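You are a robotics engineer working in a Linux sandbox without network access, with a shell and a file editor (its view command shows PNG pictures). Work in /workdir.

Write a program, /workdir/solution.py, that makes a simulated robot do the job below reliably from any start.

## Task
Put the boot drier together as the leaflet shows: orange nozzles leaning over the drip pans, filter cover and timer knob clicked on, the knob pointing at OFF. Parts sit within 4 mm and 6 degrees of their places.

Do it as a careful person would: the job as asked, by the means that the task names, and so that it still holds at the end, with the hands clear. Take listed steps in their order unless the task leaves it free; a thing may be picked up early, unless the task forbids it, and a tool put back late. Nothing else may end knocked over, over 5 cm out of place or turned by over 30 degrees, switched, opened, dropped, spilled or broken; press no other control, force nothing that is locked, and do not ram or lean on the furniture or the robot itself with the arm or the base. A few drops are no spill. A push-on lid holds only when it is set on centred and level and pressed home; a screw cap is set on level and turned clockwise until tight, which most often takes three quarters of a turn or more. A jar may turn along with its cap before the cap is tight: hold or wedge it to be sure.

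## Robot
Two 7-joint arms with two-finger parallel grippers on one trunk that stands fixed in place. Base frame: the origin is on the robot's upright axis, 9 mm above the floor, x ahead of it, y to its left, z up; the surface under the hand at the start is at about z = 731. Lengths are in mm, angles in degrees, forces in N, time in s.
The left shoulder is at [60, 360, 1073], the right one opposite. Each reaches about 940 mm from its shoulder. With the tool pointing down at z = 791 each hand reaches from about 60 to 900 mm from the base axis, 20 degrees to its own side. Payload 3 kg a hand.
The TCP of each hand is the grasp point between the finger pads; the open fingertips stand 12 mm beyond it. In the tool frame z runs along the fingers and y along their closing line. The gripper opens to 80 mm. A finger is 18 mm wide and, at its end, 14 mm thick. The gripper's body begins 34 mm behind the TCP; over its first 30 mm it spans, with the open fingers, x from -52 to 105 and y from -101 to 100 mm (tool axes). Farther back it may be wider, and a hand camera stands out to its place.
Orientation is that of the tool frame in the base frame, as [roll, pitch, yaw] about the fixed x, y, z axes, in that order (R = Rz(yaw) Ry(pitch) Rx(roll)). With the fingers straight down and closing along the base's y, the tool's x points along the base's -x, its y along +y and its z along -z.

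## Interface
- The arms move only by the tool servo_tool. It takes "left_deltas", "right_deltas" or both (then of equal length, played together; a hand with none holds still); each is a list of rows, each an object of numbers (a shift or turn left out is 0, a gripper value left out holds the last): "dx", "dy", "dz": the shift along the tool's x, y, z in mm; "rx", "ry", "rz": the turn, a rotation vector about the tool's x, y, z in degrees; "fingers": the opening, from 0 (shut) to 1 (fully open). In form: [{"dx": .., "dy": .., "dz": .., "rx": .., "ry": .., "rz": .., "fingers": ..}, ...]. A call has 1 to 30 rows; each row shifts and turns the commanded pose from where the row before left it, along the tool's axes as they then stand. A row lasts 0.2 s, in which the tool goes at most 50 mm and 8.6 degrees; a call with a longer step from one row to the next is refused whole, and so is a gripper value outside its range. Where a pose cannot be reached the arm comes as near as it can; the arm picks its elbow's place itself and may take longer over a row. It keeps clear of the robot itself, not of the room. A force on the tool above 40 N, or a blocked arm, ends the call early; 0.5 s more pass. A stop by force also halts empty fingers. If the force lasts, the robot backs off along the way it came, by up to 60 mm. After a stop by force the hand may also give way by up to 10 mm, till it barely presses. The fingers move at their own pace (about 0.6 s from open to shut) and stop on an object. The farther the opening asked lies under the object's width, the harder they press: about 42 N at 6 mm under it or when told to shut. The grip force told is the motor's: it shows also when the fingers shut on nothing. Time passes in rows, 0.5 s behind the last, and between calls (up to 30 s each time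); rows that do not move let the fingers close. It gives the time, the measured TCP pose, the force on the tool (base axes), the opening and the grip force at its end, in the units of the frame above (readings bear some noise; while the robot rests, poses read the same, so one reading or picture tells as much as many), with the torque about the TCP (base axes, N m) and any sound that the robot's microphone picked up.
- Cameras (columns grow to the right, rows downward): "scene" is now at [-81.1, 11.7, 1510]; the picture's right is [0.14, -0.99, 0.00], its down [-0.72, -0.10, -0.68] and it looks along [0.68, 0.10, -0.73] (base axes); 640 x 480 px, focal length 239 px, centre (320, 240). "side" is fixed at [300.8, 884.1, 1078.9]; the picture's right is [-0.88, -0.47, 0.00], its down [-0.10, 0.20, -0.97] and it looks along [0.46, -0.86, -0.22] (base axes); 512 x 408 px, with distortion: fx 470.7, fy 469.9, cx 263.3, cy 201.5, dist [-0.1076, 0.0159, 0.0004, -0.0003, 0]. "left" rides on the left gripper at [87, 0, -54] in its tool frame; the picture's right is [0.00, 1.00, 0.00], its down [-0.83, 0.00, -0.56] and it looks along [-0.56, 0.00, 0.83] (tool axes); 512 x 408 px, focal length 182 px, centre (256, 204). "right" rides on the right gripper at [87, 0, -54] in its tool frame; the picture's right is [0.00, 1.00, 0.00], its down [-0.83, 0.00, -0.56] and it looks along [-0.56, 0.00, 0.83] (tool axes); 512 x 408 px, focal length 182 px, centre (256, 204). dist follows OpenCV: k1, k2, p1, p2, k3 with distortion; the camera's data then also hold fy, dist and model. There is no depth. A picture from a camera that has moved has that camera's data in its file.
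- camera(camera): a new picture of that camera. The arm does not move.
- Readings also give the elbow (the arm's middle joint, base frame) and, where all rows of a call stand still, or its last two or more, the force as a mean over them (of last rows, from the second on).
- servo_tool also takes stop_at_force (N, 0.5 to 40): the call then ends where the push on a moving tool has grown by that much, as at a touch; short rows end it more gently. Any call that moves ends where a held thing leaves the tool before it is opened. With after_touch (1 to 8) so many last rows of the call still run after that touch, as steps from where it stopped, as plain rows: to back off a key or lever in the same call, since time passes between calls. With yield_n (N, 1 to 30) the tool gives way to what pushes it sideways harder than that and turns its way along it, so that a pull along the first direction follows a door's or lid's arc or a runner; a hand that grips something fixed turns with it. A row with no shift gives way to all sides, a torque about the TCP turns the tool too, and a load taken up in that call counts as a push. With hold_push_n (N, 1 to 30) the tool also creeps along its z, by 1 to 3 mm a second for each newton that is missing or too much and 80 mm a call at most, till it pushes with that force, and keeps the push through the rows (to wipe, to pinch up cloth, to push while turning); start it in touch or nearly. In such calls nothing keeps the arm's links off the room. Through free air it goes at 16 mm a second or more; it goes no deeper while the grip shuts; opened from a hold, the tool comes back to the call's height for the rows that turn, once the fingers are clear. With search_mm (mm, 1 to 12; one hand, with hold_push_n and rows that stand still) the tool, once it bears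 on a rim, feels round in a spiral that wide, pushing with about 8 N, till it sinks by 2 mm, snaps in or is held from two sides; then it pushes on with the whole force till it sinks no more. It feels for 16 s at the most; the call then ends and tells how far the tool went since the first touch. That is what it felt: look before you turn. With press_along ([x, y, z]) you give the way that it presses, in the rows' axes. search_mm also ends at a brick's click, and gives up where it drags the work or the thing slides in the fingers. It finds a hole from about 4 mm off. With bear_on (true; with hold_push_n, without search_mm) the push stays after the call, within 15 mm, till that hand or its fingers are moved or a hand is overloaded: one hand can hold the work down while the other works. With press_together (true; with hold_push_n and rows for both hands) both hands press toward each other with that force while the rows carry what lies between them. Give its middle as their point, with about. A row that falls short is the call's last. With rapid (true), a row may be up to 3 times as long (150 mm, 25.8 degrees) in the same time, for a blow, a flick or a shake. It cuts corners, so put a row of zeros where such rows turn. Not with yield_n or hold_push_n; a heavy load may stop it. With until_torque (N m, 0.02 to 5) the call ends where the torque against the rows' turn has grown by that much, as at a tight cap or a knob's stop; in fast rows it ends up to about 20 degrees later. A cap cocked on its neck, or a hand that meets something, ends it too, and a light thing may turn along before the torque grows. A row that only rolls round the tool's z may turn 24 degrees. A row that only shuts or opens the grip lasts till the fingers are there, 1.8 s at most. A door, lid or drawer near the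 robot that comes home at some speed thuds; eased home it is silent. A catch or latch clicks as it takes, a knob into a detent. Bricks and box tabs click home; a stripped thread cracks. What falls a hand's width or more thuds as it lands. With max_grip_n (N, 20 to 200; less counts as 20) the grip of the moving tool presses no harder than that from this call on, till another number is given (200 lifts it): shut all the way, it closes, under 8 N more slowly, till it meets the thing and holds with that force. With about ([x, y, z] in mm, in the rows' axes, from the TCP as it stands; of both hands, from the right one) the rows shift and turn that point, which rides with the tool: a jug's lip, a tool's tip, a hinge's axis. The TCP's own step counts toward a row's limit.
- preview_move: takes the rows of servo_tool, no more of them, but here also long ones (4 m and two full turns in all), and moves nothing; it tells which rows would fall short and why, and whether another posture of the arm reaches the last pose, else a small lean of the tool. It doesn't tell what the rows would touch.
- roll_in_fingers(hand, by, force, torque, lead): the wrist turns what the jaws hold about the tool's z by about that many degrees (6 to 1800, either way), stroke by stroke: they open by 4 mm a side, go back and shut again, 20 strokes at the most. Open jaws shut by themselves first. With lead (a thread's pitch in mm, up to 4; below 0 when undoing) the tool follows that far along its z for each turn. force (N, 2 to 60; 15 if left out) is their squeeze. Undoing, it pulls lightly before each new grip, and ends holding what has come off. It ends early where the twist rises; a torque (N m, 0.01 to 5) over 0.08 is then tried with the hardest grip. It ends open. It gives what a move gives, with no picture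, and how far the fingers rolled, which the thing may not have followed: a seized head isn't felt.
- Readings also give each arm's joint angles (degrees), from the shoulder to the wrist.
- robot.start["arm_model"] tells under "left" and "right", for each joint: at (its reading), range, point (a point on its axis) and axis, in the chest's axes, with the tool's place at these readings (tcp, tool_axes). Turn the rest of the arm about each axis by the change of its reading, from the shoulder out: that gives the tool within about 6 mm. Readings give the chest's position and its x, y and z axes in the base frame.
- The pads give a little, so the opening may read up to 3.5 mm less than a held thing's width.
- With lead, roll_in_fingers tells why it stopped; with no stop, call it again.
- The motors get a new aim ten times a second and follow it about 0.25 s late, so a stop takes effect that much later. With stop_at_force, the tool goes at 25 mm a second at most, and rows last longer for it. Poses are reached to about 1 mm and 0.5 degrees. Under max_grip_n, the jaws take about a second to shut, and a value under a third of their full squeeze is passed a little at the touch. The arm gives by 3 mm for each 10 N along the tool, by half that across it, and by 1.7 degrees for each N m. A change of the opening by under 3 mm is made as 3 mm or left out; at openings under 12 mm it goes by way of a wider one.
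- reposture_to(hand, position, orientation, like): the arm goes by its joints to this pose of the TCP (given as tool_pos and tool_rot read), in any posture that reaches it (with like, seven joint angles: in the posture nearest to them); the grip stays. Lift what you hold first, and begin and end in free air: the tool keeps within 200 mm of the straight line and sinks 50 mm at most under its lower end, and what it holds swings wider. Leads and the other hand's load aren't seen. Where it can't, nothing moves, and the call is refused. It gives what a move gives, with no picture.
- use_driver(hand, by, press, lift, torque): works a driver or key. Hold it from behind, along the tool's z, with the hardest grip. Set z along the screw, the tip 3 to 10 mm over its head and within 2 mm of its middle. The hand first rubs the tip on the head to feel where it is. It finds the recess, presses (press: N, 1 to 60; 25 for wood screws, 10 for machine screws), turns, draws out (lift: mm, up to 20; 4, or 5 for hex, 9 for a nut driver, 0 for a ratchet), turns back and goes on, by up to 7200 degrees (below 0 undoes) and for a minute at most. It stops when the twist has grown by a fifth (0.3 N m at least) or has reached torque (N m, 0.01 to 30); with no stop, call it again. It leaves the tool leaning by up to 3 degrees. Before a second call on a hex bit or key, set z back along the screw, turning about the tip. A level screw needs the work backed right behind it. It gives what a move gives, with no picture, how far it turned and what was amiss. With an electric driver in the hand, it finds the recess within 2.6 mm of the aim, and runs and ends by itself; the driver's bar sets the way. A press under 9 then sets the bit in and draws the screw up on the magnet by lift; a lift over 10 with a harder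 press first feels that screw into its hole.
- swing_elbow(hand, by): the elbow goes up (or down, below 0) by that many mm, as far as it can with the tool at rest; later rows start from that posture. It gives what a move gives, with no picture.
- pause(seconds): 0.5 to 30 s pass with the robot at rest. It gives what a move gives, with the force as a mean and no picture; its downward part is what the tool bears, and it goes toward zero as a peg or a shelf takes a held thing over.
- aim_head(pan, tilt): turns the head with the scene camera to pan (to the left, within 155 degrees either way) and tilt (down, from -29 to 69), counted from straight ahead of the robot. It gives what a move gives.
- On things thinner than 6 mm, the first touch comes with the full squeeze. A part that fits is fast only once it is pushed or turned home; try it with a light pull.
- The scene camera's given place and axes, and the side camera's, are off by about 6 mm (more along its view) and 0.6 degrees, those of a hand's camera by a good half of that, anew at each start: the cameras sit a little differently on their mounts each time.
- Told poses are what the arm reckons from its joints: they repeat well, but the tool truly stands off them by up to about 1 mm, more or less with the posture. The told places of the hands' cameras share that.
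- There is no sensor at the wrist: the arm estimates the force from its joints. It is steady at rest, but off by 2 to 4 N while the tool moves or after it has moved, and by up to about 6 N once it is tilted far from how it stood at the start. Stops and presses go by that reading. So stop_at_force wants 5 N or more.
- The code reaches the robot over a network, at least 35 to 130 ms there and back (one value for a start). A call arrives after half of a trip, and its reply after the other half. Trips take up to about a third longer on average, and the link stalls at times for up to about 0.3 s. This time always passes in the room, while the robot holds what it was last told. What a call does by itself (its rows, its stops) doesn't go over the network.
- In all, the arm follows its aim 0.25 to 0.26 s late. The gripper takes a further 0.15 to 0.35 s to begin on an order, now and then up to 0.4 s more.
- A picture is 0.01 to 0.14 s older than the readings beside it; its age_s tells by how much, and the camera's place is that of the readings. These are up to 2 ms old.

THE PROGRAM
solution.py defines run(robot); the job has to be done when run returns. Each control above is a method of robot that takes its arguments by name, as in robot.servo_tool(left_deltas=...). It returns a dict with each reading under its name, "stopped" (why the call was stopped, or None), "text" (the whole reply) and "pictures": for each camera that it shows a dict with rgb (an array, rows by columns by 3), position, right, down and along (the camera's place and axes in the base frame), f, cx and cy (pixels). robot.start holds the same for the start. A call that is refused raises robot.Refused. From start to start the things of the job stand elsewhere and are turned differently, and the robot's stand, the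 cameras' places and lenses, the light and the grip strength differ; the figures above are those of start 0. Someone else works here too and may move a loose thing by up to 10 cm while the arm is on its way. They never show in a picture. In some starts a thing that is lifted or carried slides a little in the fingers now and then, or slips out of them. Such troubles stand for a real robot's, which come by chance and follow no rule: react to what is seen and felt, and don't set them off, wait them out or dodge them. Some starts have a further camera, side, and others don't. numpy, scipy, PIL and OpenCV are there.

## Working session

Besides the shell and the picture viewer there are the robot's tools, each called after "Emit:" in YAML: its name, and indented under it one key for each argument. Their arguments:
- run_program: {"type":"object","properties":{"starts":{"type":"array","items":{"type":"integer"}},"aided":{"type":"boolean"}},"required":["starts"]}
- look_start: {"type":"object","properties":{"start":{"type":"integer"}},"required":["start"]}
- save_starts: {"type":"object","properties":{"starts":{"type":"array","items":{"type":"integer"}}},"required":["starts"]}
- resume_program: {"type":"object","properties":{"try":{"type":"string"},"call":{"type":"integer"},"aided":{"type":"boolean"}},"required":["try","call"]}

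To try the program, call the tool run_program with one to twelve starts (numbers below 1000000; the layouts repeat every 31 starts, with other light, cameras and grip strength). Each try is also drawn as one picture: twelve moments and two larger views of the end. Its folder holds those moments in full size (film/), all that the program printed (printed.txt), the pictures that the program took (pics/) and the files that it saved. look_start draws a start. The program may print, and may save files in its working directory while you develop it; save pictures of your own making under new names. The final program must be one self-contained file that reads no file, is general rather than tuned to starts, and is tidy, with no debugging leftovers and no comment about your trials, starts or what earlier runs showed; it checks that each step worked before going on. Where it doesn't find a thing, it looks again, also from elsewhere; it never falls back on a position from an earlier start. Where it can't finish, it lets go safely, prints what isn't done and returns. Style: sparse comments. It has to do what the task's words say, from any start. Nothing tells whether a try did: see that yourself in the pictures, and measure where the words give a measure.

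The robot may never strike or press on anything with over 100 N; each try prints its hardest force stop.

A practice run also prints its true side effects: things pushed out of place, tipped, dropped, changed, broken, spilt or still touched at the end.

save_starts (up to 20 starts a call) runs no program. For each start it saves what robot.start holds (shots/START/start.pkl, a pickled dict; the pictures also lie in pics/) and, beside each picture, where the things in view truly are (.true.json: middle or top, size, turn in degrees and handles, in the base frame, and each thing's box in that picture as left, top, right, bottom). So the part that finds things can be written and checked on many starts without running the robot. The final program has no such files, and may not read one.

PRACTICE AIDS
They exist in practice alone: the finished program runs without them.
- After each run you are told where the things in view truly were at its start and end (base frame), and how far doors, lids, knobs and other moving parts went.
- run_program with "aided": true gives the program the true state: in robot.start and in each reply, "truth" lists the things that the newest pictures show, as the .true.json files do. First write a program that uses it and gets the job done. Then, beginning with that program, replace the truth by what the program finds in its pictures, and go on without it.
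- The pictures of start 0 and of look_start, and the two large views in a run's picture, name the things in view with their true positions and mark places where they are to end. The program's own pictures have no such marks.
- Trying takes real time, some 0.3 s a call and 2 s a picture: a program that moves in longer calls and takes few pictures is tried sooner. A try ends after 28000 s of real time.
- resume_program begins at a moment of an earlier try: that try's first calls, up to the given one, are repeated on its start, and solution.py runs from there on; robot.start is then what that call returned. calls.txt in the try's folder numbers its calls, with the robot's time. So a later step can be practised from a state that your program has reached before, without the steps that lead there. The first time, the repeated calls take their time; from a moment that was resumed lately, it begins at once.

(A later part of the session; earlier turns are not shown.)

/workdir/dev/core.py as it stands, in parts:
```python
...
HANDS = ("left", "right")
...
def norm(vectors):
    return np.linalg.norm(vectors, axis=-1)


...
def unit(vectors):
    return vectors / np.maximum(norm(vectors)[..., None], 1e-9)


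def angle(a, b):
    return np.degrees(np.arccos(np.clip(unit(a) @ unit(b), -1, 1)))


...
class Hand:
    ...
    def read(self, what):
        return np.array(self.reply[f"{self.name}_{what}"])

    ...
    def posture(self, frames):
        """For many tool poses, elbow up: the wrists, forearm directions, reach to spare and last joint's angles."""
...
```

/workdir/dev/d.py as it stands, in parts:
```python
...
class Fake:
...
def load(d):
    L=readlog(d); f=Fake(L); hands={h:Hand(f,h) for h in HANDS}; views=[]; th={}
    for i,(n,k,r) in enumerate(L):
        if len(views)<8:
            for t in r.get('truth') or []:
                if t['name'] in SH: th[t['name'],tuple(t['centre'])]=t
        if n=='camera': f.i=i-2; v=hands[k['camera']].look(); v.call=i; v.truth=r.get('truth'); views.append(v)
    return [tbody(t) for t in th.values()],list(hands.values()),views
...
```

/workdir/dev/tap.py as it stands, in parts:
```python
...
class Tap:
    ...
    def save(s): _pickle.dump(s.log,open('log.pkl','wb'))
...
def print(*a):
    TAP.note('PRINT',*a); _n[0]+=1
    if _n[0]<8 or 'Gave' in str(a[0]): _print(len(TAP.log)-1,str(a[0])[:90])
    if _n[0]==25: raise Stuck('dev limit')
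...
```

```bash
cd /workdir && cat src/60_plan.py src/65_planner.py
```

```text
# ---------------------------------------------------------------- choosing grasps and ways

ROOMY = 14.0
CARRY_COST, AWKWARD = 15.0, 28.0


def shell(xs, ys, zs, spacing):
    """Points on the faces of a box."""
    points = block(*[np.linspace(a, b, int(np.ceil((b - a) / spacing)) + 1) for a, b in (xs, ys, zs)])
    return points[((points == points.min(0)) | (points == points.max(0))).any(1)]


def finger_points():
    points = shell((-9, 9), (0, 14), (-34, 12), 5)
    up = np.clip((-5 - points[:, 2]) / 15, 0, 1)
    return points * np.c_[1 + 0.17 * up, 1 + 0.86 * up, np.ones(len(up))]


def gripper_points():
    palm = shell((-20, 20), (-102, 102), (-104, -34), 10)
    palm[:, 0] *= 1 + (-34 - palm[:, 2]) / 110
    return np.vstack([palm[palm[:, 2] > -100], shell((-53, -20), (-16, 16), (-80, -42), 9),
                      shell((76, 112), (-14, 14), (-84, -46), 9), np.linspace((30, 0, -85), (80, 0, -66), 7)])


FINGER_POINTS, GRIPPER_POINTS = finger_points(), gripper_points()
GRIPPER_CORNERS = np.array([(-9, 0, 12), (9, 0, 12), (-55, 0, -40), (114, 0, -44)])
WRIST_BALLS = np.array([(0, 0, -z) for z in range(125, 250, 25)] + [(0, y, -130) for y in (-55, 55)])


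def spread(frames, points):
    return points @ frames[:, :3, :3].transpose(0, 2, 1) + frames[:, None, :3, 3]


def clearances(hand, tools, openings, bodies, floor, enough=ROOMY):
    """For each tool pose, the least gap between arm and things. Gaps at the fingers, well known, count double."""
    wrist, forearm, _, _ = hand.posture(tools)
    aside = unit(np.cross(forearm, tools[:, :3, 2]))
    arm = np.stack([wrist - back * forearm + by * aside for back in range(0, 300, 60) for by in (-70, 0, 70)], 1)
    finger = FINGER_POINTS + (np.zeros(len(tools)) + openings)[:, None, None] / 2 * Y
    gaps = np.full(len(tools), enough)
    for points, radius, scale in [(spread(tools, np.hstack([finger, finger * (1, -1, 1)])), 0, 2),
                                  (spread(tools, GRIPPER_POINTS), 2, 1), (spread(tools, WRIST_BALLS), 50, 1),
                                  (arm, 62, 1)]:
        away = distances(points.reshape(-1, 3), bodies, radius + enough).reshape(points.shape[:2])
        gaps = np.minimum(gaps, scale * (np.minimum(away, points[..., 2] - floor).min(1) - radius))
    return gaps


def ramp(value, bad, good):
    return np.where(value < bad, np.inf, 10 * np.clip((good - value) / (good - bad), 0, 1) ** 2)


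def reach_costs(hand, tools):
    """How awkward each tool pose is for the arm; infinite where it can't be had."""
    lean = np.degrees(np.arccos(np.clip(-tools[:, 2, 2], -1, 1)))
    costs, able = np.full(len(tools), np.inf), lean < 66
    tools = tools[able]
    _, _, spare, roll = hand.posture(tools)
    spare = np.minimum(spare, hand.posture(shift(60 * Z) @ tools)[2] + 3)
    costs[able] = (ramp(spare, 4, 35) + ramp(ROLL_HALF - abs(roll - ROLL_MIDDLE), 10, 30) + (lean[able] / 20) ** 2
                   + ramp(hand.side * tools[:, 1, 3], -300, 50) / 2)
    for failed in hand.failures:
        costs[able] += 8 * ((norm(tools[:, :3, 3] - failed[:3, 3]) < 25) & (abs(tools - failed)[:, :3, :3].max((1, 2)) < 0.35))
    return costs


def loose_opening(width, twist=0):
    return np.minimum(width + 12 + abs(twist) / 2, OPEN)


@functools.cache
def fitting_grasps(kind):
    """Which of a kind's grasps keep the gripper off the part itself."""
    finger = FINGER_POINTS + loose_opening(kind.widths)[:, None, None] / 2 * Y
    palm = GRIPPER_POINTS[norm(GRIPPER_POINTS) < 80]
    fits = []
    for grasp, points in zip(kind.grasps, finger):
        points = apply(grasp, np.vstack([points, points * (1, -1, 1), palm + 3 * Z]))
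        fits.append(min(solid.outer.distance(points).min() for solid in kind.shape.solids[:3]) > 1)
    return np.array(fits)


class Stop:
    """A pose at which a part may be taken up or set down, with the cost of each hand's each grasp there.
    The gaps to other things are worked out only for the grasps that are asked about."""

    def __init__(self, hands, place, bodies, floor, twists=(0,)):
        self.hands, self.place, self.bodies, self.floor, kind = hands, place, bodies, floor, place.kind
        self.twists, self.twins = (np.array(a) for a in zip(*itertools.product(twists, kind.twins)))
        ways, grasps = np.indices((len(self.twins), len(kind.grasps))).reshape(2, -1)
        tools = self.tools(ways, grasps)
        sight = unit((tools @ CAMERA)[:, :3, 3] - place.centre)
        lowest = spread(tools, GRIPPER_CORNERS)[..., 2].min(1) - floor
        costs = kind.dislikes[grasps] + ramp(norm(sight[:, :2]), -0.5, 0.6) + abs(self.twists[ways]) * 0.8
        costs[(lowest < 1) | ~fitting_grasps(kind)[grasps]] = np.inf
        able = np.isfinite(costs)
        self.costs = np.tile(costs, (len(hands), 1))
        self.costs[:, able] += [reach_costs(hand, tools[able]) for hand in hands]
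        self.costs = self.costs.reshape(len(hands), len(self.twins), -1)
        self.best = self.costs.min(1).ravel()
        self.checked = ~np.isfinite(self.best)

    def tools(self, ways, grasps):
        tools = self.place.world @ self.twins[ways] @ self.place.kind.grasps[grasps]
        if self.twists.any():
            tools[:, :3, :3] = Rotation.from_rotvec(np.outer(self.twists[ways], Z), degrees=True).as_matrix() @ tools[:, :3, :3]
        return tools

    def check(self, holds):
        kind, holds = self.place.kind, holds[~self.checked[holds]]
        asked = np.isin(np.arange(len(self.best)), holds).reshape(len(self.hands), 1, -1) & np.isfinite(self.costs)
        for hand, costs, which in zip(self.hands, self.costs, asked):
            ways, grasps = np.nonzero(which)
            if len(ways):
                tools, openings = self.tools(ways, grasps), loose_opening(kind.widths[grasps], self.twists[ways])
                entries = tools.copy()
                entries[:, :3, 3] -= tools[:, :3, 2] * kind.slides[grasps, None]
                gaps = clearances(hand, entries, openings, self.bodies + [self.place], self.floor)
                if kind.slides[grasps].any():
                    gaps = np.minimum(gaps, clearances(hand, tools, openings, self.bodies, self.floor))
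                costs[which] += ramp(gaps, 2, ROOMY)
        self.best, self.checked[holds] = self.costs.min(1).ravel(), True

    def least(self):
        while not self.checked[self.best.argmin()]:
            self.check(np.argsort(np.where(self.checked, np.inf, self.best))[:30])
        return self.best.min()


class Carry:
    """One hand takes a part up by one grasp and sets it down at a target."""

    def __init__(self, source, hold, target, cost):
        self.part, self.target, self.cost, kind = source.place, target.place, cost, source.place.kind
        index, grasp = divmod(hold, len(kind.grasps))
        way = source.costs[index, :, grasp].argmin()
        self.hand, self.width, self.slide = source.hands[index], kind.widths[grasp], kind.slides[grasp]
        self.opening = loose_opening(self.width, source.twists[way])
        self.grasp = inv(self.part.world) @ source.tools([way], [grasp])[0]
        self.held = inv(target.twins[target.costs[index, :, grasp].argmin()] @ kind.grasps[grasp])


def first_carry(start, between, goals):
    """The first carry of the cheapest chain of carries from the start to a goal, or None."""
    stops = [start] + between + goals
    while True:
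        costs = np.array([stop.best for stop in stops])
        togo = np.r_[np.full(1 + len(between), np.inf), np.zeros(len(goals))]
        for _ in range(4 if between else 1):
            onward = costs + togo[:, None]
            total = costs + onward.min(0) + CARRY_COST
            togo = np.minimum(togo, total.min(1))
        if togo[0] == np.inf:
            return None
        at, chain = 0, []
        while togo[at] > 0:
            hold = total[at].argmin()
            source, at = stops[at], onward[:, hold].argmin()
            chain.append((source, hold, stops[at]))
        unsure = [(one, other) for one, hold, other in chain if not (one.checked[hold] and other.checked[hold])]
        if not unsure:
            return Carry(*chain[0], togo[0])
        for one, other in unsure:
            holds = np.argsort(np.where(one.checked & other.checked, np.inf, one.best + other.best))[:30]
            one.check(holds)
            other.check(holds)


class Planner:
    """Chooses the next carry: a part to its seat, or whatever has to be shifted or turned over before that."""

    def __init__(self, bench, hands):
        self.bench, self.hands, self.weighed_at, self.track = bench, hands, None, []

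    def stop(self, place, without=(), more=()):
        bodies = [body for body in (*self.bench.bodies, *more) if body is not place and body not in without]
        twisting = place in self.bench.loose and place.upright and not place.kind.flat
        return Stop(self.hands, place, bodies, self.bench.height, (0, -15, 15, -30, 30) if twisting else (0,))

    def spots(self, part, taken):
        """A few free places on the table, handy and near the part."""
        bench = self.bench
        places = np.c_[bench.ground, np.full(len(bench.ground), bench.height)]
        room = distances(places, [body for body in (*bench.bodies, *taken) if body is not part], 130)
        far = np.array([norm(places[:, :2] - hand.shoulder[:2]) for hand in self.hands])
        merit = (room - norm(places - part.centre) / 15 - np.maximum(far.min(0) - 620, 0) / 3
                 - np.maximum(far.max(0) - 720, 0) / 10)
        spots = []
        for i in np.argsort(-merit):
            if room[i] > part.shape.radius + 10 and len(spots) < 3 and all(norm(places[i] - s) > 100 for s in spots):
                spots.append(places[i])
        return spots

    def carry(self, part, seat, without=(), taken=()):
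        """The first carry on a part's way to a seat, or, with no seat, to standing in a free place."""
        kind, without = part.kind, [part, *without]
        start, goals = self.stop(part, without), [self.stop(seat, without)] if seat else []
        least = sum(stop.least() for stop in [start] + goals)
        if least == np.inf:
            return None
        direct = first_carry(start, [], goals)
        if direct and direct.cost < least + 2.5 * CARRY_COST:
            return direct
        spots = self.spots(part, taken)
        table = [[self.stop(Part(kind, shift(spot) @ turn(spin * Z) @ stance), without)
                  for spot in spots for spin in range(0, 360, 30)] for stance in kind.stances[:1 if part.upright else None]]
        return first_carry(start, sum(table[0 if seat else 1:], []), goals or table[0])

    def advance(self, part, seat=None, taken=()):
        """The part's own first carry, or else that of a part that is in its way."""
        carry = self.carry(part, seat, (), taken)
        if carry or sum(body in self.bench.parts for body in taken) > 2:
            return carry
        away = {other: min(norm(other.centre - end.centre) for end in (part, seat or part))
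                for other in self.bench.parts if other is not part and other not in taken}
        others = sorted((other for other in away if away[other] < 250 and not (other.seat and other.kind.flat)),
                        key=lambda other: (other.seat is not None, away[other]))
        for count, other in enumerate(others):
            if self.carry(part, seat, others[:count + 1], taken):
                return self.advance(self.bench.topmost(other), None, (*taken, part))
        return None

    def shut_in(self, coming):
        """The loose parts that the coming things would touch or make hard to get at."""
        loose, found = self.bench.loose, []
        for part in loose:
            gap = distances(apply(part.world, part.shape.corners), coming, 200).min()
            later = self.stop(part, loose, coming[-1:]).least() if gap < 200 else 0
            if (gap < 15 and len(coming) > 1) or (later > AWKWARD and later > self.stop(part, loose).least() + 10):
                found.append(part)
        return found

    def choose_track(self):
        """The poses through which to slide the unit so that its seats and the parts behind it can be reached."""
        bench, options = self.bench, []
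        step = 18 * unit(((350, 0, 0) - bench.unit.centre) * (1, 1, 0))
        track = [Part(BASE, shift(count * step) @ bench.unit.frame) for count in range(10)]
        for count, end in enumerate(track[:-1]):
            seats = [Part(seat.kind, seat.frame, end) for seat in bench.seats]
            gone = bench.parts + [bench.unit]
            stops = [self.stop(seat, gone, [end] + seats[:i]) for i, seat in enumerate(seats) if bench.seats[i] in bench.empty]
            stops += [self.stop(part, gone, [end] + seats[:3]) for part in bench.loose if (part.centre - bench.unit.centre) @ step < 0]
            trouble = sum(np.clip(stop.least() - AWKWARD, 0, 100) for stop in stops)
            options.append((trouble + 2 * count + 10 * (count > 0), count))
            if trouble < 2:
                break
        count = min(options)[1]
        return track[:count + 2] if count else []

    def shift_unit(self):
        """If the unit has to come nearer: a carry that clears its way, or at last its own."""
        bench = self.bench
        if self.weighed_at is None or norm(bench.unit.centre - self.weighed_at) > 10:
            self.weighed_at, self.track = bench.unit.centre, self.choose_track()
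        if not self.track:
            return None
        blockers = self.shut_in(self.track)
        if blockers:
            return next(filter(None, (self.advance(part, None, self.track) for part in blockers)), None)
        riders = [part for part in bench.parts if part.seat]
        return first_carry(self.stop(bench.unit), [], [self.stop(self.track[-1], [bench.unit] + riders)])

    def pairings(self):
        """The next step's parts and seats, the most promising pair first."""
        seats = [seat for seat in self.bench.empty if seat.kind is self.bench.empty[0].kind]
        parts = [part for part in self.bench.loose if part.kind is seats[0].kind]
        if len(parts) == len(seats) == 2:
            stops = {place: self.stop(place, parts) for place in parts + seats}
            costs = [sum(getattr(first_carry(stops[part], [], [stops[seat]]), "cost", 70) for part, seat in zip(order, seats))
                     for order in (parts, parts[::-1])]
            parts = parts[::-1] if costs[1] < costs[0] else parts
        return [(part, seat) for seat in seats for part in parts]

    def next_carry(self):
        carry = self.shift_unit()
        if carry:
            return carry
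        pairs = self.pairings()
        carry = next(filter(None, (plan(*pair) for plan in (self.carry, self.advance) for pair in pairs)), None)
        if carry and carry.target in self.bench.seats:
            early = (self.advance(part) for part in self.shut_in([carry.target]) if part is not carry.part)
            return next(filter(None, early), carry)
        return carry
```

```bash
cd /workdir && cat src/70_job.py dev/tap.py dev/x_drop.py dev/build.sh dev/sub.py
```

```text
# ---------------------------------------------------------------- doing the job

class Trouble(Exception):
    """A step didn't go as expected; the job takes a new look and goes on."""


class Stuck(Exception):
    """The job can't be finished."""


class Job:
    SURVEY = [(580, 400, -20, -20), (600, 110, 0, -20), (840, 190, -165, -20), (800, 400, -90, -10)]

    def __init__(self, robot):
        self.hands = [Hand(robot, name) for name in HANDS]
        self.hand, self.load = self.hands[0], None
        self.bench = Bench(self.hand.shoulder[2] - 333)
        self.planner = Planner(self.bench, self.hands)

    def work(self):
        bench = self.bench
        for hand in self.hands:
            hand.go(hand.rest)
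        bench.survey(self.overview())
        for _ in range(70):
            try:
                self.find_missing()
                if bench.empty:
                    self.carry_out(self.planner.next_carry())
                elif self.inspect():
                    return
            except Trouble as trouble:
                print(trouble)
                self.let_go()
        raise Stuck("too many setbacks")

    def use(self, hand):
        if hand is not self.hand:
            self.travel(self.hand.rest)
            self.hand = hand

    def move(self, *frames, **options):
        """Moves the working hand through free air."""
        for way in (frames, frames[-1:]):
            if not self.feel(*way, **options):
                raise Trouble("the arm was stopped on its way")
            if self.hand.is_at(frames[-1]):
                return True
        return False

    def feel(self, *frames, **options):
        """Moves the working hand; False if it touched something on the way."""
        free = self.hand.go(*frames, **options)
        self.check_hold()
        return free

    def check_hold(self):
        if self.load and self.hand.opening < 8:
            part, self.load = self.load, None
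            self.bench.lose(part)
            raise Trouble(f"the {part.kind.name} left the fingers")

    def travel(self, goal, opening=None):
        """Goes up, over everything, and down to the goal."""
        hand, bench, load = self.hand, self.bench, self.load
        others = [body for body in bench.bodies if body is not load]
        lowest = max(hand.frame[2, 3], goal[2, 3], bench.height + (0 if load else 170))
        for level in np.arange(lowest, max(lowest, bench.height + 330) + 1, 12):
            way = [shift((level - frame[2, 3]) * Z) @ frame for frame in (hand.frame, goal)]
            tools = np.array(hand.path(*way, step=20))
            gap = clearances(hand, tools, max(hand.opening, opening or 0), others, bench.height, 30.0).min()
            if load:
                points = spread(tools, apply(load.frame, load.shape.edges[::8, 0])).reshape(-1, 3)
                gap = min(gap, distances(points, others, 30).min(), points[:, 2].min() - bench.height)
            if gap >= 20:
                break
        if level > hand.frame[2, 3] + 3:
            self.move(way[0], step=30)
        if not self.move(way[1], goal, step=30, opening=opening):
            hand.failures.append(goal)
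            raise Trouble("the arm fell short")

    def overview(self):
        views = []
        for hand in sorted(self.hands, key=lambda hand: hand is not self.hand):
            self.use(hand)
            for x, y, spin, pitch in self.SURVEY:
                self.travel(pointing((x, y * hand.side, hand.shoulder[2] - 20), spin * hand.side, pitch))
                views.append(hand.look())
        return views

    def look_round(self, place, count=4):
        """Pictures of a place on the table from all sides that a hand can reach."""
        bench, place = self.bench, np.r_[place[:2], self.bench.height + 30]
        self.use(min(self.hands, key=lambda hand: norm(place - hand.shoulder) - 100 * (hand is self.hand)))
        tools = np.array([pointing((0, 0, bench.height + level), spin, pitch) for level in (180, 230, 280)
                          for spin in range(0, 360, 15) for pitch in range(-20, 31, 10)])
        cameras = tools @ CAMERA
        sights = cameras[:, :3, 2] * ((place[2] - cameras[:, 2, 3]) / cameras[:, 2, 2])[:, None]
        tools[:, :3, 3] += place - sights - cameras[:, :3, 3]
        costs = (reach_costs(self.hand, tools) + norm(sights) / 20
                 + ramp(clearances(self.hand, tools, OPEN, bench.bodies, bench.height, 30.0), 15, 30))
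        views = []
        while len(views) < count and costs.min() < np.inf:
            best = costs.argmin()
            costs += 40 * np.exp(-(norm(unit(sights) - unit(sights[best])) / 0.5) ** 2)
            self.travel(tools[best], OPEN)
            views.append(self.hand.look())
        return views

    def find_missing(self):
        bench = self.bench
        while (bench.missing or bench.unit_lost) and bench.clues:
            place = bench.clues[0][:2]
            bench.clues = [clue for clue in bench.clues if norm(clue[:2] - place) > 60]
            bench.review(self.look_round(place), place - 230, place + 230)
        if bench.missing or bench.unit_lost:
            bench.review(self.overview(), *TABLE_SPAN)
        bench.clues = []
        if bench.unit_lost:
            raise Stuck("can't find the drier unit")
        if bench.empty and bench.empty[0].kind in bench.missing:
            raise Stuck(f"can't find a {bench.empty[0].kind.name}")

    def observe(self, part, unsure=False):
        """Takes a picture and fits what it shows; gives the share of the part's contour that is where it should be."""
        hand, bench = self.hand, self.bench
        view = hand.look()
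        self.check_hold()
        before = part.frame
        shares = bench.update([view], [part] if unsure else [])
        if self.load in shares and (shares[part] < 0.72 or norm((part.frame - before)[:3, 3]) > 1.2):
            shares[part] = bench.refit_slid(view, part, before, shares[part])
        hand.offset = inv(hand.told) @ view.frame
        if part.shape is KNOB:
            find_mark([view], part, bench.bodies)
        for other in bench.loose:
            if other is not part and view.shows_table_for(other):
                bench.lose(other)
        return shares.get(part, 1)

    def carry_out(self, carry):
        if not carry:
            raise Stuck(f"no way to bring a {self.bench.empty[0].kind.name} to its place")
        self.use(carry.hand)
        self.take(carry)
        if carry.part is self.bench.unit:
            self.slide_unit(carry)
        else:
            self.lift(carry)
            self.set_down(carry)

    def take(self, carry):
        hand, part = self.hand, carry.part

        def tool(up=0, back=0):
            return shift(up * Z) @ part.world @ carry.grasp @ shift(-back * Z)

        self.travel(tool(50, carry.slide), carry.opening)
        planned = part.world
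        if self.observe(part) < FOUND:
            self.bench.lose(part)
            raise Trouble(f"the {part.kind.name} isn't where it was")
        away, turned = part.kind.miss(part.world, planned)
        if self.bench.clues or away > 6 or turned > 10:
            raise Trouble(f"things have changed round the {part.kind.name}")
        if self.feel(tool(35, carry.slide), tool(0, carry.slide), tool(), step=10, stop_at_force=8) and hand.is_at(tool()):
            hand.grip(0)
            if -2.5 < hand.opening - carry.width < 2.5:
                return
            hand.grip(carry.opening)
        hand.failures.append(tool())
        self.back_off(carry.slide, 50)
        self.bench.lose(part)
        raise Trouble(f"no proper hold on the {part.kind.name}")

    def back_off(self, back, up):
        out = self.hand.frame @ shift(-back * Z)
        self.move(out, shift(up * Z) @ out, step=10)

    def slide_unit(self, carry):
        base, start = carry.part, self.hand.frame
        self.feel(shift(carry.target.centre - base.centre) @ start, step=4, stop_at_force=28)
        base.frame = shift((self.hand.frame - start)[:3, 3] * (1, 1, 0)) @ base.frame
        self.hand.grip(carry.opening)
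        self.back_off(0, 70)
        if self.observe(base, True) < FOUND:
            self.bench.lose(base)

    def lift(self, carry):
        self.load = part = carry.part
        part.frame, part.parent, part.seat = carry.held, self.hand, None
        self.back_off(0, 25)
        self.observe(part)

    def set_down(self, carry):
        hand, bench, part = self.hand, self.bench, self.load
        seating = carry.target in bench.seats
        depth = part.kind.depth if seating else 0

        def tool(up):
            return shift(up * Z) @ bench.aim(carry.target) @ inv(part.frame)

        def height():
            return (hand.frame - tool(0))[2, 3]

        self.travel(tool(depth + 40))
        self.observe(part)
        for search in (3, 5, 8):
            self.feel(tool(depth + 9), step=10, stop_at_force=10)
            self.observe(part)
            hand.heard = ""
            self.feel(tool(depth + 4), tool(-3), step=3, stop_at_force=7)
            if not seating or self.push_home(part.kind, height, search):
                break
            self.back_off(0, depth + 9 - min(height(), depth))
        else:
            raise Trouble(f"the {part.kind.name} doesn't go in")
        hand.grip(loose_opening(carry.width))
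        self.load, part.parent, part.frame = None, None, bench.aim(carry.target)
        self.back_off(carry.slide, 50)
        if self.observe(part, seating) < FOUND or (seating and not bench.settle(part)):
            bench.lose(part)
            raise Trouble(f"the {part.kind.name} doesn't sit as it should")

    def push_home(self, kind, height, search):
        """Feels the held part into its seat and presses it down; True if it got there."""
        hand = self.hand
        down = (-hand.frame[2, :3]).tolist()
        sunk = height() < 2.5
        if not sunk:
            hand.send([{}] * 3, hold_push_n=9, search_mm=search, press_along=down)
            sunk = height() < 0.5 * min(kind.depth, 10) + 1 or "two sides" in (hand.reply["stopped"] or "")
        for force, slack in ((15, 2), (29, 3.2)):
            if sunk and not hand.clicked and (kind.clicks or height() > slack):
                hand.send([{}] * 8, hold_push_n=force, press_along=down)
        self.check_hold()
        if kind.clicks and hand.clicked:
            self.bench.clicked.add(kind)
        return hand.clicked if kind.clicks else sunk

    def let_go(self):
        """Sets whatever is held down gently in a free place."""
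        hand, part = self.hand, self.load
        if not part:
            return
        try:
            for spot in self.planner.spots(part, ())[:1]:
                foot = np.r_[part.centre[:2], apply(part.world, part.shape.corners)[:, 2].min()]
                self.travel(shift(spot - foot + 40 * Z) @ hand.frame)
            self.feel(shift((self.bench.height + 12 - hand.frame[2, 3]) * Z) @ hand.frame, step=4, stop_at_force=7)
        except Trouble as trouble:
            print(trouble)
        if self.load:
            self.load = None
            self.bench.lose(part)
            hand.grip(hand.opening + 14)
            self.back_off(30, 20)

    def inspect(self):
        """Looks the whole drier over; parts that don't sit right count as lost."""
        bench = self.bench
        views = self.look_round(bench.unit.centre)
        shares = bench.update(views, bench.parts)
        for part in bench.parts[:]:
            part.seat = None
            if shares.get(part, 1) < FOUND or not bench.settle(part):
                bench.lose(part)
        return not bench.empty


def run(robot):
    job = Job(robot)
    try:
        job.work()
    except (Stuck, robot.Refused) as reason:
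        print(f"Gave up: {reason}. Not in place:", ", ".join(seat.kind.name for seat in job.bench.empty))
    job.let_go()
    job.travel(job.hand.rest)

import pickle as _pickle, time as _time, traceback as _tb
class Tap:
    """dev only: records every call"""
    def __init__(s, robot):
        s.r=robot; s.start=robot.start; s.Refused=robot.Refused; s.log=[]; s.add('start',{},robot.start); s.truth=robot.start.get('truth'); s.f=open('log.txt','w'); s.states={}
    def add(s,n,k,r):
        r=dict(r); r['pictures']={c:dict(p,rgb=cv2.imencode('.png',p['rgb'])[1]) for c,p in r.get('pictures',{}).items()}; s.log.append((n,k,r))
    def __getattr__(s, name):
        def call(**kw):
            r=getattr(s.r,name)(**kw); s.add(name,kw,r)
            if r.get('truth'): s.truth=r['truth']
            if r.get('heard') or (r['stopped'] and 'as much as was asked' not in r['stopped']): s.note('   !',r.get('heard',''),(r['stopped'] or '')[15:90],*[r[k] for k in r if 'first touch' in k])
            return r
        return call
    def note(s,*a): _print(len(s.log)-1,*a,file=s.f,flush=True)
    def save(s): _pickle.dump(s.log,open('log.pkl','wb'))
_print=print; TAP=None; JOB=None
_n=[0]
def print(*a):
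    TAP.note('PRINT',*a); _n[0]+=1
    if _n[0]<8 or 'Gave' in str(a[0]): _print(len(TAP.log)-1,str(a[0])[:90])
    if _n[0]==25: raise Stuck('dev limit')
def _wrap(cls,name,before=None,after=None):
    f=getattr(cls,name)
    def g(*a,**k):
        b=before(*a,**k) if before else None
        r=f(*a,**k)
        if after: after(r,b,*a,**k)
        return r
    setattr(cls,name,g)
AB={'air filter':'fi','filter cover':'co','timer knob':'kn','cedar block':'ce','drip pan':'pa','glove duct':'gd','glove paddle':'gp','boot duct':'bd','boot nozzle':'no','drier unit':'U'}
def _lean(f): return round(angle(-Z,f[:3,2]))
_wrap(Job,'carry_out',lambda j,c: c and TAP.note('CARRY',c.part.kind.name,c.hand.name,'cost %.0f'%c.cost,'w',c.width,c.opening,'at',c.part.centre.round(),'lean',_lean(c.part.world@c.grasp),_lean(c.target.world@inv(c.held)),'seat' if c.target in j.bench.seats else c.target.centre.round(),inv(c.held)[:3,3].round(1)))
def _upd(r,b,B,views,*a,**k):
    held=[p for p in B.parts if p.parent and not p.seat]
    TAP.note('   see',*[(v.frame-f)[:3,3].round(1) for v,f in zip(views[:1],b[0])],' '.join('%s%d'%(AB[p.kind.name],100*s) for p,s in r.items()),*[('held',(p.frame-b[1][p])[:3,3].round(1).tolist(),turn_of(p.frame@inv(b[1][p])).round(1).tolist()) for p in held])
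_wrap(Bench,'update',lambda B,views,*a,**k:([v.frame for v in views],{p:p.frame for p in B.parts}),_upd)
_wrap(Job,'push_home',lambda j,k,h,s:h(),lambda r,b,j,k,h,s:TAP.note('   push %.1f -> %.1f'%(b,h()),r,j.hand.read('ft_force')))
_wrap(Hand,'grip',None,lambda r,b,h,o,**k: o==0 and TAP.note('   grip',h.opening,h.read('grasp_force'),h.read('ft_force')))
_wrap(Bench,'settle',lambda B,p:min([p.kind.miss(p.world,s.world) for s in B.seats if s.kind is p.kind]),lambda r,b,B,p:b[0]<20 and TAP.note('   settle',AB[p.kind.name],'%.1f %.1f'%b,r))
_wrap(Bench,'seek',lambda B,*a,**k:(B.parts[:],_time.time()),lambda r,b,B,*a,**k:k.get('fallen') and TAP.note('   FOUND',[(AB[p.kind.name],p.centre.round().tolist(),p.world[2,:3].round(2).tolist()) for p in B.parts if p not in b[0]],'missing',[AB[k.name] for k in B.missing],'%.1fs'%(_time.time()-b[1])))
_wrap(Bench,'refit_slid',None,lambda r,b,B,v,p,f,s:TAP.note('   SLID? %.2f -> %.2f'%(s,r),(p.frame@inv(f))[:3,3].round(1),turn_of(p.frame@inv(f)).round(1)))
_fm=find_mark
def find_mark(views,knob,scene):
    f=knob.frame; r=_fm(views,knob,scene); TAP.note('   mark %.2f %.1f'%(r,turn_of(inv(f)@knob.frame)[2]),'yaw %.1f'%heading(knob.world[:3,0]),[t['yaw'] for t in TAP.truth or [] if t['name']=='timer knob']); return r
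_run=run
def run(robot):
    global TAP
    TAP=Tap(robot); np.set_printoptions(suppress=True,linewidth=200)
    try: _run(TAP)
    except Exception: TAP.note(_tb.format_exc()); _print(_tb.format_exc()[-600:])
    finally: TAP.save()
# experiment: knob turn after snap; drop parts and look at them; drag by the top
def work(self):
    B=self.bench; rng=np.random.default_rng(int(B.height*1000+self.hand.told[0,3]*10))
    for h in self.hands: h.go(h.rest)
    B.survey(self.overview())
    names=['filter cover','drip pan','air filter','timer knob','cedar block','glove duct','boot duct','glove paddle','boot nozzle','drip pan','boot nozzle','glove paddle']
    done=[]
    for n in names:
      try:
        ps=[p for p in B.loose if p.kind.name==n and p not in done and p.upright]
        c=next(filter(None,(self.planner.carry(p,None) for p in ps)),None)
        if not c: continue
        self.use(c.hand); self.take(c); self.lift(c); p=self.load; h=self.hand
        tool=c.target.world@inv(p.frame); tilt=rng.choice([50,60,70]) if p.kind.flat else 25
        goal=pointing(np.r_[tool[:2,3],B.height+(rng.choice([70,100]) if p.kind.flat else 120)],heading(tool[:3,3]-h.shoulder),tilt)
        self.travel(goal); self.load=None; B.lose(p); h.grip(80); TAP.note('DROP',n)
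        before=B.parts[:]; place=B.clues[-1][:2]; B.clues=[]; B.review(self.look_round(place),place-230,place+230)
        TAP.note('   truth',[(t['centre'],t['yaw'],t['tilt']) for t in TAP.truth if t['name']==n])
        new=[q for q in B.parts if q not in before]; done+=new
        for q in new[:1]:
            if n in('cedar block','glove duct','boot duct','glove paddle','boot nozzle','air filter'):
                top=np.r_[q.centre[:2],apply(q.world,q.shape.corners)[:,2].max()+10]; h=self.hand
                t=pointing(top,heading(top-h.shoulder)); self.travel(shift(30*Z)@t,0); self.feel(shift(-20*Z)@t,step=3,stop_at_force=6)
                f=h.frame; h.send([{'dx':3}]*14,hold_push_n=6); TAP.note('   DRAG',n,(h.frame-f)[:3,3].round(1),h.read('ft_force')); d=(h.frame-f)[:3,3]*(1,1,0); self.back_off(0,60); h.look()
                TAP.note('   truth',[(t['centre'],t['yaw'],t['tilt']) for t in TAP.truth if t['name']==n]); q.frame=shift(d)@q.frame
      except Trouble as t: TAP.note('T',t); self.let_go(); B.clues=[]
Job.work=work
#!/bin/bash
# build.sh [extra files...] : core -> dev/core.py ; core+extras -> solution.py
cd /workdir; cat src/[0-9]*.py > dev/core.py
cat dev/core.py "$@" > solution.py
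def sub(f,a,b):
    import glob
    if not f.startswith(('src','dev')): f=glob.glob(f'src/{f}*')[0]
    s=open(f).read(); assert s.count(a)==1,(f,a,s.count(a)); open(f,'w').write(s.replace(a,b))
def between(f,a,b,new):
    import glob
    if not f.startswith(('src','dev')): f=glob.glob(f'src/{f}*')[0]
    s=open(f).read(); i=s.index(a); j=s.index(b,i+1) if b else len(s); open(f,'w').write(s[:i]+new+s[j:])
```

```bash
cd /workdir && for s in 1 26; do echo == $s; grep -v "see \|grip\|mark" runs/012_start$s/log.txt | cut -c1-220 | head -70; done
```

```text
== 1
42 T the arm fell short
44 PRINT the arm fell short
55 T the arm fell short
61 T the arm fell short
65 T the arm fell short
69 T the arm fell short
83 DROP glove duct
86 T the arm fell short
88 T the arm fell short
90 T the arm fell short
94 T the arm fell short
98 T the arm fell short
102 T the arm fell short
104 T the arm fell short
108 Traceback (most recent call last):
  File "solution.py", line 1610, in run
    try: _run(TAP)
         ~~~~^^^^^
  File "solution.py", line 1559, in run
    job.travel(job.hand.rest)
    ~~~~~~~~~~^^^^^^^^^^^^^^^
  File "solution.py", line 1361, in travel
    raise Trouble("the arm fell short")
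<run_path>.Trouble: the arm fell short

== 26
42 T the arm fell short
44 PRINT the arm fell short
60 T the arm fell short
62 PRINT the arm fell short
76    SLID? 0.64 -> 0.88 [-2.4  0.1  1.1] [ 0.1  1.2 -0.1]
80 T the arm fell short
82 PRINT the arm fell short
89 T the arm fell short
101 T the arm fell short
103 PRINT the arm fell short
118 DROP glove duct
130 T the arm fell short
138    SLID? 0.87 -> 0.97 [-2.4  0.  -0.6] [-0.1 -0.6  0.3]
141 DROP boot duct
154    FOUND [('bd', [401.0, 112.0, 751.0], [-1.0, -0.0, 0.0]), ('fi', [590.0, 188.0, 746.0], [0.0, 0.0, -1.0]), ('gd', [435.0, 226.0, 747.0], [0.0, -1.0, -0.0])] missing ['co', 'ce', 'pa'] 1.8s
154    truth [([401.0, 111.0, 752.0], 85.0, 90), ([659.0, -77.0, 783.0], 103.0, 0)]
158    DRAG boot duct [-33.2  24.5  -0.3] [ 1.2 -1.2  7. ]
161    truth [([367.0, 136.0, 752.0], 163.0, 90), ([659.0, -77.0, 783.0], 103.0, 0)]
174 DROP glove paddle
175    ! thud 
177 T the arm fell short
181 T the arm fell short
183 T the arm fell short
187 T the arm fell short
191 T the arm fell short
195 Traceback (most recent call last):
  File "solution.py", line 1610, in run
    try: _run(TAP)
         ~~~~^^^^^
  File "solution.py", line 1559, in run
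    job.travel(job.hand.rest)
    ~~~~~~~~~~^^^^^^^^^^^^^^^
  File "solution.py", line 1361, in travel
    raise Trouble("the arm fell short")
<run_path>.Trouble: the arm fell short
```

```bash
cd /workdir && cat dev/calls.py dev/d.py dev/t12.py dev/t19.py; python -c "
import pickle,numpy as np
L=pickle.load(open('runs/012_start1/log.pkl','rb'))
print(L[0][2]['arm_model'])
for i in list(range(38,47))+list(range(52,57))+list(range(80,89)):
    n,k,r=L[i]
    h='left' if 'left_deltas' in k else 'right' if 'right_deltas' in k else None
    if h: print(i,h,len(k[h+'_deltas']),r[h+'_tool_pos'],r[h+'_tool_rot'],r[h+'_joint angles'],r['stopped'])
print(L[42][2]['text'][:1500])
"
```

```text
import pickle,sys
L=pickle.load(open(sys.argv[1]+'/log.pkl','rb')); h=sys.argv[2]; name=sys.argv[5] if len(sys.argv)>5 else ''
for i in range(int(sys.argv[3]),int(sys.argv[4])):
    n,k,r=L[i]
    if n=='camera':
        print(i,'cam',[(t['centre'],t['yaw'],t['tilt'],t['foot_top_z']) for t in r.get('truth') or [] if t['name']==name]); continue
    if n!='pause': print(i,n[:5],len(k.get(h+'_deltas',[])),r['clock'],r[h+'_tool_pos'],r[h+'_tool_rot'],r[h+'_width'],r[h+'_grasp_force'],r[h+'_ft_force'],(r['stopped'] or '')[:330] if 'asked' not in (r['stopped'] or '') else 'touch')
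import sys; sys.path.insert(0,'/workdir/dev')
from core import *
import core
from util import tile
import pickle,time,glob,types
np.set_printoptions(precision=2,suppress=True,linewidth=190)
SH={'drier unit':UNIT,'boot duct':BOOT_DUCT,'glove duct':GLOVE_DUCT,'boot nozzle':NOZZLE,'glove paddle':PADDLE,'drip pan':PAN,'air filter':FILTER,'cedar block':CEDAR,'filter cover':COVER,'timer knob':KNOB,'leaflet':LEAFLET}
NM={id(v):k for k,v in SH.items()}
def tbody(t):
    sh=SH[t['name']]; b=Body(sh,shift([*t['centre'][:2],t['foot_top_z'][0]])@turn(Z*t['yaw'])@shift(-sh.centre*[1,1,0])); b.name=t['name']; return b
def readlog(d):
    L=pickle.load(open(d+'/log.pkl','rb'))
    for n,k,r in L:
        for p in r['pictures'].values(): p['rgb']=cv2.imdecode(p['rgb'],1)
    return L
class Fake:
    Refused=type('Refused',(Exception,),{})
    def __init__(s,L): s.L=L; s.start=L[0][2]; s.i=0
    def __getattr__(s,name):
        def call(**kw):
            s.i+=1
            assert s.L[s.i][0]==name,(s.i,name,s.L[s.i][0])
            return s.L[s.i][2]
        return call
def load(d):
    L=readlog(d); f=Fake(L); hands={h:Hand(f,h) for h in HANDS}; views=[]; th={}
    for i,(n,k,r) in enumerate(L):
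        if len(views)<8:
            for t in r.get('truth') or []:
                if t['name'] in SH: th[t['name'],tuple(t['centre'])]=t
        if n=='camera': f.i=i-2; v=hands[k['camera']].look(); v.call=i; v.truth=r.get('truth'); views.append(v)
    return [tbody(t) for t in th.values()],list(hands.values()),views
def draw(view,bodies,scene,k=3,crop=None,pad=8):
    im=cv2.resize(np.clip(view.rgb[:,:,::-1],0,255).astype(np.uint8),None,fx=k,fy=k,interpolation=cv2.INTER_CUBIC)
    for b in bodies:
        pts,px,n,_,_=view.outline(b)
        if not len(px): continue
        vis=view.cast(px,scene)[0]>norm(apply(view.seen(b),pts))-3
        for q in px[vis]: cv2.circle(im,tuple(((q+.5)*k*16-8).astype(int)),14,(0,255,0),-1,cv2.LINE_AA,4)
    if crop is not None:
        px=view.pixels(apply(view.seen(crop),crop.shape.corners)); a=np.maximum(px.min(0)-pad,0)*k; b=(px.max(0)+pad)*k
        im=im[int(a[1]):int(b[1]),int(a[0]):int(b[0])]
    return im[::-1,::-1].copy()
from d import *
import lay
def leaflets():
    out={}
    for s in range(31):
        for t in lay.truth(s):
            if t['name']=='leaflet': out[s]=t
        for d in glob.glob(f'runs/*_start{s}/log.pkl'):
            if '006' in d or '004' in d or '002' in d or s in out: continue
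            for n,k,r in pickle.load(open(d,'rb')):
                for t in r.get('truth') or []:
                    if t['name']=='leaflet': out[s]=t
    return out
LF=leaflets()
def truebench(s):
    st=pickle.load(open(f'shots/{s}/start.pkl','rb')); hands=[Hand(types.SimpleNamespace(start=st),h) for h in HANDS]
    T=[tbody(t) for t in lay.truth(s) if t['name'] in SH and t['name']!='leaflet']; B=Bench(T[0].frame[2,3]); B.leaflet=tbody(LF[s]) if s in LF else None
    B.unit=Part(BASE,[b for b in T if b.shape is UNIT][0].frame); B.seats=[seat for kind in KINDS for seat in sorted((Part(kind,f,B.unit) for f in kind.seats),key=lambda seat:-seat.centre[0])]; B.parts=[Part(k,b.frame) for k in KINDS for b in T if b.shape is k.shape]
    B.ground=block(range(380,1000,20),range(-420,600,20),[0])[:,:2]
    return B,hands
if __name__=='__main__':
  for s in range(31):
    B,hands=truebench(s); t0=time.time(); line=[]
    for k in KINDS:
        seats=list(k.seats)
        while seats:
            c=[]; loose=[p for p in B.parts if p.kind is k and p.seat is None]; bp=bs=np.inf
            for h in hands:
                cs=[grasp_costs(h,k,B.unit.frame@x,B.bodies,B.height).min(0) for x in seats]
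                for p in loose:
                    cp=grasp_costs(h,k,p.frame,[b for b in B.bodies if b is not p],B.height).min(0); bp=min(bp,cp.min())
                    for i,x in enumerate(cs): c.append((min((cp+x).min(),1000+min(cp.min(),500)+min(x.min(),500)),p,i)); bs=min(bs,x.min())
            q,p,i=min(c,key=first); p.seat=p.frame=seats.pop(i); p.parent=B.unit
            line.append('%3d'%q if q<1000 else ' '+('P' if bp==np.inf else '-')+('S' if bs==np.inf else '-'))
    print('%2d'%s,*line,'%.1f'%(time.time()-t0))
from t12 import *
AB={'air filter':'fi','filter cover':'co','timer knob':'kn','cedar block':'ce','drip pan':'pa','glove duct':'gd','glove paddle':'gp','boot duct':'bd','boot nozzle':'no','drier unit':'UNIT'}
def play(B,hands,n=30):
    P=Planner(B,hands); line=[]
    for _ in range(n):
        if not B.empty: break
        c=P.next_carry()
        if not c: line.append('STUCK '+B.empty[0].kind.name); break
        if c.target in B.seats: c.part.parent=B.unit; c.part.frame=c.target.frame; c.part.seat=c.target; line.append('%d'%(c.cost-15)+('t' if c.opening>c.width+12.1 else ''))
        else:
            line.append('[%s %d%s d%d]'%(AB[c.part.kind.name],c.cost-15,'t' if c.opening>c.width+12.1 else '',norm(c.part.centre-c.target.centre))); c.part.parent=c.part.seat=None; c.part.frame=c.target.world
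    return line
if __name__=='__main__':
  for s in map(int,sys.argv[1:]):
    B,hands=truebench(s); t0=time.time(); print('%2d'%s,*play(B,hands),'%.0fs'%(time.time()-t0),flush=True)
{'left': {'at': [4.4, -4.08, 6.65, 118.06, 0.44, 65.99, 10.79], 'range': [[-164.0, 164.0], [-99.0, 99.0], [-164.0, 164.0], [6.0, 174.0], [-164.0, 164.0], [-33.0, 179.0], [-209.0, 119.0]], 'point': [[60.0, 360.0, 0.0], [60.0, 360.0, 0.0], [37.6, 361.7, 315.2], [118.3, 345.9, 321.0], [495.7, 273.0, 240.2], [495.7, 273.0, 240.2], [582.2, 256.5, 133.2]], 'axis': [[0.0, 0.0, -1.0], [0.0768, 0.997, 0.0], [0.071, -0.0055, -0.9975], [0.1915, 0.9815, 0.0082], [-0.8972, 0.1716, 0.4068], [0.1884, 0.9821, 0.0012], [-0.0003, -0.0012, 1.0]], 'slides': [False, False, False, False, False, False, False], 'tcp': [582.2, 256.7, 33.2], 'tool_axes': [[-1.0, 0.0012, -0.0003], [0.0012, 1.0, 0.0012], [0.0003, 0.0012, -1.0]]}, 'right': {'at': [8.7, 5.27, 4.54, 121.19, -0.49, 53.51, 13.54], 'range': [[-164.0, 164.0], [-99.0, 99.0], [-164.0, 164.0], [6.0, 174.0], [-164.0, 164.0], [-33.0, 179.0], [-209.0, 119.0]], 'point': [[60.0, -360.0, 0.0], [60.0, -360.0, 0.0], [88.7, -355.6, 314.7], [168.6, -336.8, 307.1], [516.8, -253.7, 145.4], [516.8, -253.7, 145.4], [602.4, -233.1, 38.4]], 'axis': [[0.0, 0.0, 1.0], [-0.1513, 0.9885, 0.0], [0.0908, 0.0139, 0.9958], [-0.2288, 0.9734, 0.0073], [0.7821, 0.1883, -0.594], [-0.2337, 0.9723, 0.0004], [0.0006, 0.0006, -1.0]], 'slides': [False, False, False, False, False, False, False], 'tcp': [602.5, -233.0, -61.6], 'tool_axes': [[-1.0, 0.0004, -0.0006], [0.0004, 1.0, 0.0006], [0.0006, 0.0006, -1.0]]}}
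39 left 2 [483.4, 10.4, 824.5] [180.0, 0.2, -163.1] [5.9, 28.6, 32.0, 126.0, -28.6, 32.3, 76.3] None
40 left 30 [398.3, 141.0, 823.4] [176.1, -26.1, -11.7] [-8.6, 13.5, 32.2, 148.5, -131.0, 10.0, -41.7] None
41 left 28 [341.5, 228.1, 823.6] [-144.2, 27.1, -142.6] [-86.9, 44.6, 76.3, 173.7, -163.4, 42.8, -196.5] None
42 left 8 [341.4, 228.2, 823.4] [-144.7, 28.4, -144.1] [-86.5, 43.8, 76.6, 173.8, -163.9, 43.0, -196.9] None
43 left 3 [341.5, 228.4, 823.4] [-144.7, 28.4, -144.1] [-86.5, 43.8, 76.6, 173.8, -163.9, 43.0, -196.9] None
44 left 2 [341.4, 228.4, 823.4] [-144.7, 28.4, -144.1] [-86.5, 43.8, 76.6, 173.8, -163.9, 43.0, -196.9] None
45 left 1 [341.4, 228.4, 823.4] [-144.7, 28.4, -144.1] [-86.5, 43.8, 76.7, 173.8, -163.9, 43.0, -196.9] None
46 left 6 [341.4, 228.4, 823.4] [-144.7, 28.4, -144.1] [-86.5, 43.8, 76.6, 173.8, -163.9, 43.0, -196.9] None
52 left 30 [341.4, 228.4, 823.4] [-144.7, 28.4, -144.1] [-86.5, 43.8, 76.6, 173.8, -163.9, 43.0, -196.9] None
53 left 19 [341.4, 228.4, 823.4] [-144.7, 28.4, -144.1] [-86.5, 43.8, 76.6, 173.8, -163.9, 43.0, -196.9] None
54 left 30 [341.4, 228.4, 823.4] [-144.7, 28.4, -144.1] [-86.5, 43.8, 76.6, 173.8, -163.9, 43.0, -196.9] None
55 left 18 [341.4, 228.4, 823.4] [-144.7, 28.4, -144.1] [-86.5, 43.8, 76.6, 173.8, -163.9, 43.0, -196.9] None
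56 left 3 [341.4, 228.4, 823.4] [-144.7, 28.4, -144.1] [-86.5, 43.8, 76.6, 173.8, -163.9, 43.0, -196.9] None
81 left 2 [493.1, 148.2, 862.9] [179.9, -0.1, -8.0] [-58.0, 80.2, 86.9, 134.1, -85.1, 80.9, -112.5] None
82 left 26 [321.3, 259.3, 861.4] [-179.9, 25.2, 159.1] [-7.4, -12.5, 44.6, 167.0, 147.8, 2.7, -129.9] None
83 left 1 [321.4, 259.3, 861.4] [-179.9, 25.2, 159.1] [-7.4, -12.5, 44.7, 167.0, 147.8, 2.7, -129.9] None
84 left 3 [321.5, 259.7, 922.4] [-179.9, 25.3, 159.1] [47.9, -22.7, -7.9, 168.0, 132.8, -15.1, -117.1] None
85 left 8 [311.8, 257.8, 921.5] [-177.0, 4.0, 172.3] [84.3, -12.6, -57.1, 150.5, 163.0, -32.7, -146.4] None
86 left 3 [311.6, 257.6, 921.6] [-177.0, 4.0, 172.2] [84.3, -12.6, -57.1, 150.5, 163.0, -32.7, -146.4] None
87 left 18 [328.4, 263.9, 918.8] [-177.3, 4.0, 164.9] [93.0, -10.9, -69.3, 147.6, 164.8, -32.8, -159.0] None
88 left 15 [372.6, 280.4, 913.9] [-179.9, 5.3, 146.2] [118.7, -10.3, -100.0, 141.3, 163.9, -32.8, -182.6] None
clock: 90.6
left_tool_pos: [341.4, 228.2, 823.4]
left_tool_rot: [-144.7, 28.4, -144.1]
left_ft_force: [0.0, -3.6, 0.1]
left_ft_torque: [0.21, -0.12, 0.22]
left_width: 63.7
left_grasp_force: 30.5
left_joint angles: [-86.5, 43.8, 76.6, 173.8, -163.9, 43.0, -196.9]
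left_elbow: [154.0, 587.1, 1287.8]
left hand out of reach, approached as far as the arm can: row 1 (row 1: the arm would meet the robot's body; short by 4.0 mm and 5.0 degrees)
right_tool_pos: [418.6, -597.9, 1073.4]
right_tool_rot: [-179.7, 0.3, 180.0]
right_ft_force: [-0.8, 0.2, -0.6]
right_ft_torque: [0.01, -0.06, -0.08]
right_width: 80.0
right_grasp_force: 0.0
right_joint angles: [-23.9, -20.8, -9.0, 140.2, -3.8, 60.0, -30.5]
right_elbow: [21.9, -356.9, 1396.8]
left joints allow a turn about the tool's z of: [0.0, -320.0]
chest position: [0.1, -0.3, 1073.0]
chest axes: [[1.0, 0.0, 0.0], [0.0, 1.0, 0.0001], [0.0, -0.0001, 1.0]]
head pan, tilt: [1.9, 47.6]
```

```bash
cd /workdir && export OMP_NUM_THREADS=1 && dev/build.sh dev/tap.py && cat > dev/t22.py <<'E'
from d import *
rows=[]
for d in glob.glob('runs/01[12]_*/log.pkl')+glob.glob('runs/006_*/log.pkl'):
    L=pickle.load(open(d,'rb')); f=Fake(L); H={h:Hand(f,h) for h in HANDS}
    for n,k,r in L:
        for h in HANDS:
            if h+'_deltas' in k:
                hd=H[h]; hd.reply=r; F=hd.told; w,fa,sp,roll=hd.posture(F[None]); fa=fa[0]; al=F[:3,2]
                aside=unit(np.cross(Z,fa)); under=np.cross(aside,fa)
                q=hd.read('joint angles'); rows.append([*q,np.degrees(np.arcsin(al@under)),np.degrees(np.arcsin(al@aside))*hd.side,719-sp[0],roll[0],angle(al,-Z),norm((F[:3,3]-hd.shoulder)[:2]),norm((w[0]-hd.shoulder)[:2])])
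    del L
R=np.unique(np.array(rows).round(),axis=0); np.save('dev/joints.npy',R)
print(len(R))
_,i=np.unique((R[:,[7,8]]/9).round(),axis=0,return_index=True)
print('q1..q7 under aside span roll lean r rw')
for r in R[i]:
    if r[7]<35: print(r.astype(int))
E
python dev/t22.py
```

```text
582
q1..q7 under aside span roll lean r rw
[ -84   64   79  159 -158   45 -195  -23    0  324 -113   56  445  324]
[-114   28  120  169 -153   24 -204  -14    2  260 -164   47  349  257]
[ -94   81   98  164 -131   54   13   -8    1  348  123   55  445  324]
[ -92   91   72  172 -135   73 -101    2   -5  263  -68   31  357  260]
[ -95   81  108  163 -119   54  119    1    2  372 -120   56  444  323]
[  29   37   -6  118 -117    7  -45    3    9  451  -96   31  564  428]
[-24  38  30 118   8   4 -48   8 -14 538 -92  30 667 536]
[-24  35  31 119   9   6 -47  10 -13 529 -87  30 664 528]
[-118  -12  146  159  -33  -17   28    8    0  284   -3   25  443  276]
[ 11  13   3 126 -40  15  53  12   9 472  58  31 630 469]
[-131   37  110  173  -48   18  -29   15  -15  216  -91   23  338  214]
[ -74   71   88  149  -97   66  -62   17    2  308 -112   16  448  307]
[  -7   74   45   61  -75   39 -131   22    7  678 -151   30  845  670]
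[-114   12  128  156   23   28  -96   25  -20  322 -107   20  414  319]
[-24  44  49 115 -46  41 -35  31  -4 508 -69   4 601 506]
[ -14   13   14  136  -36   27  -97   23   12  417 -102   15  529  417]
[ -97   62   88  144  -56   54  -56   33  -20  367 -119   20  442  364]
```

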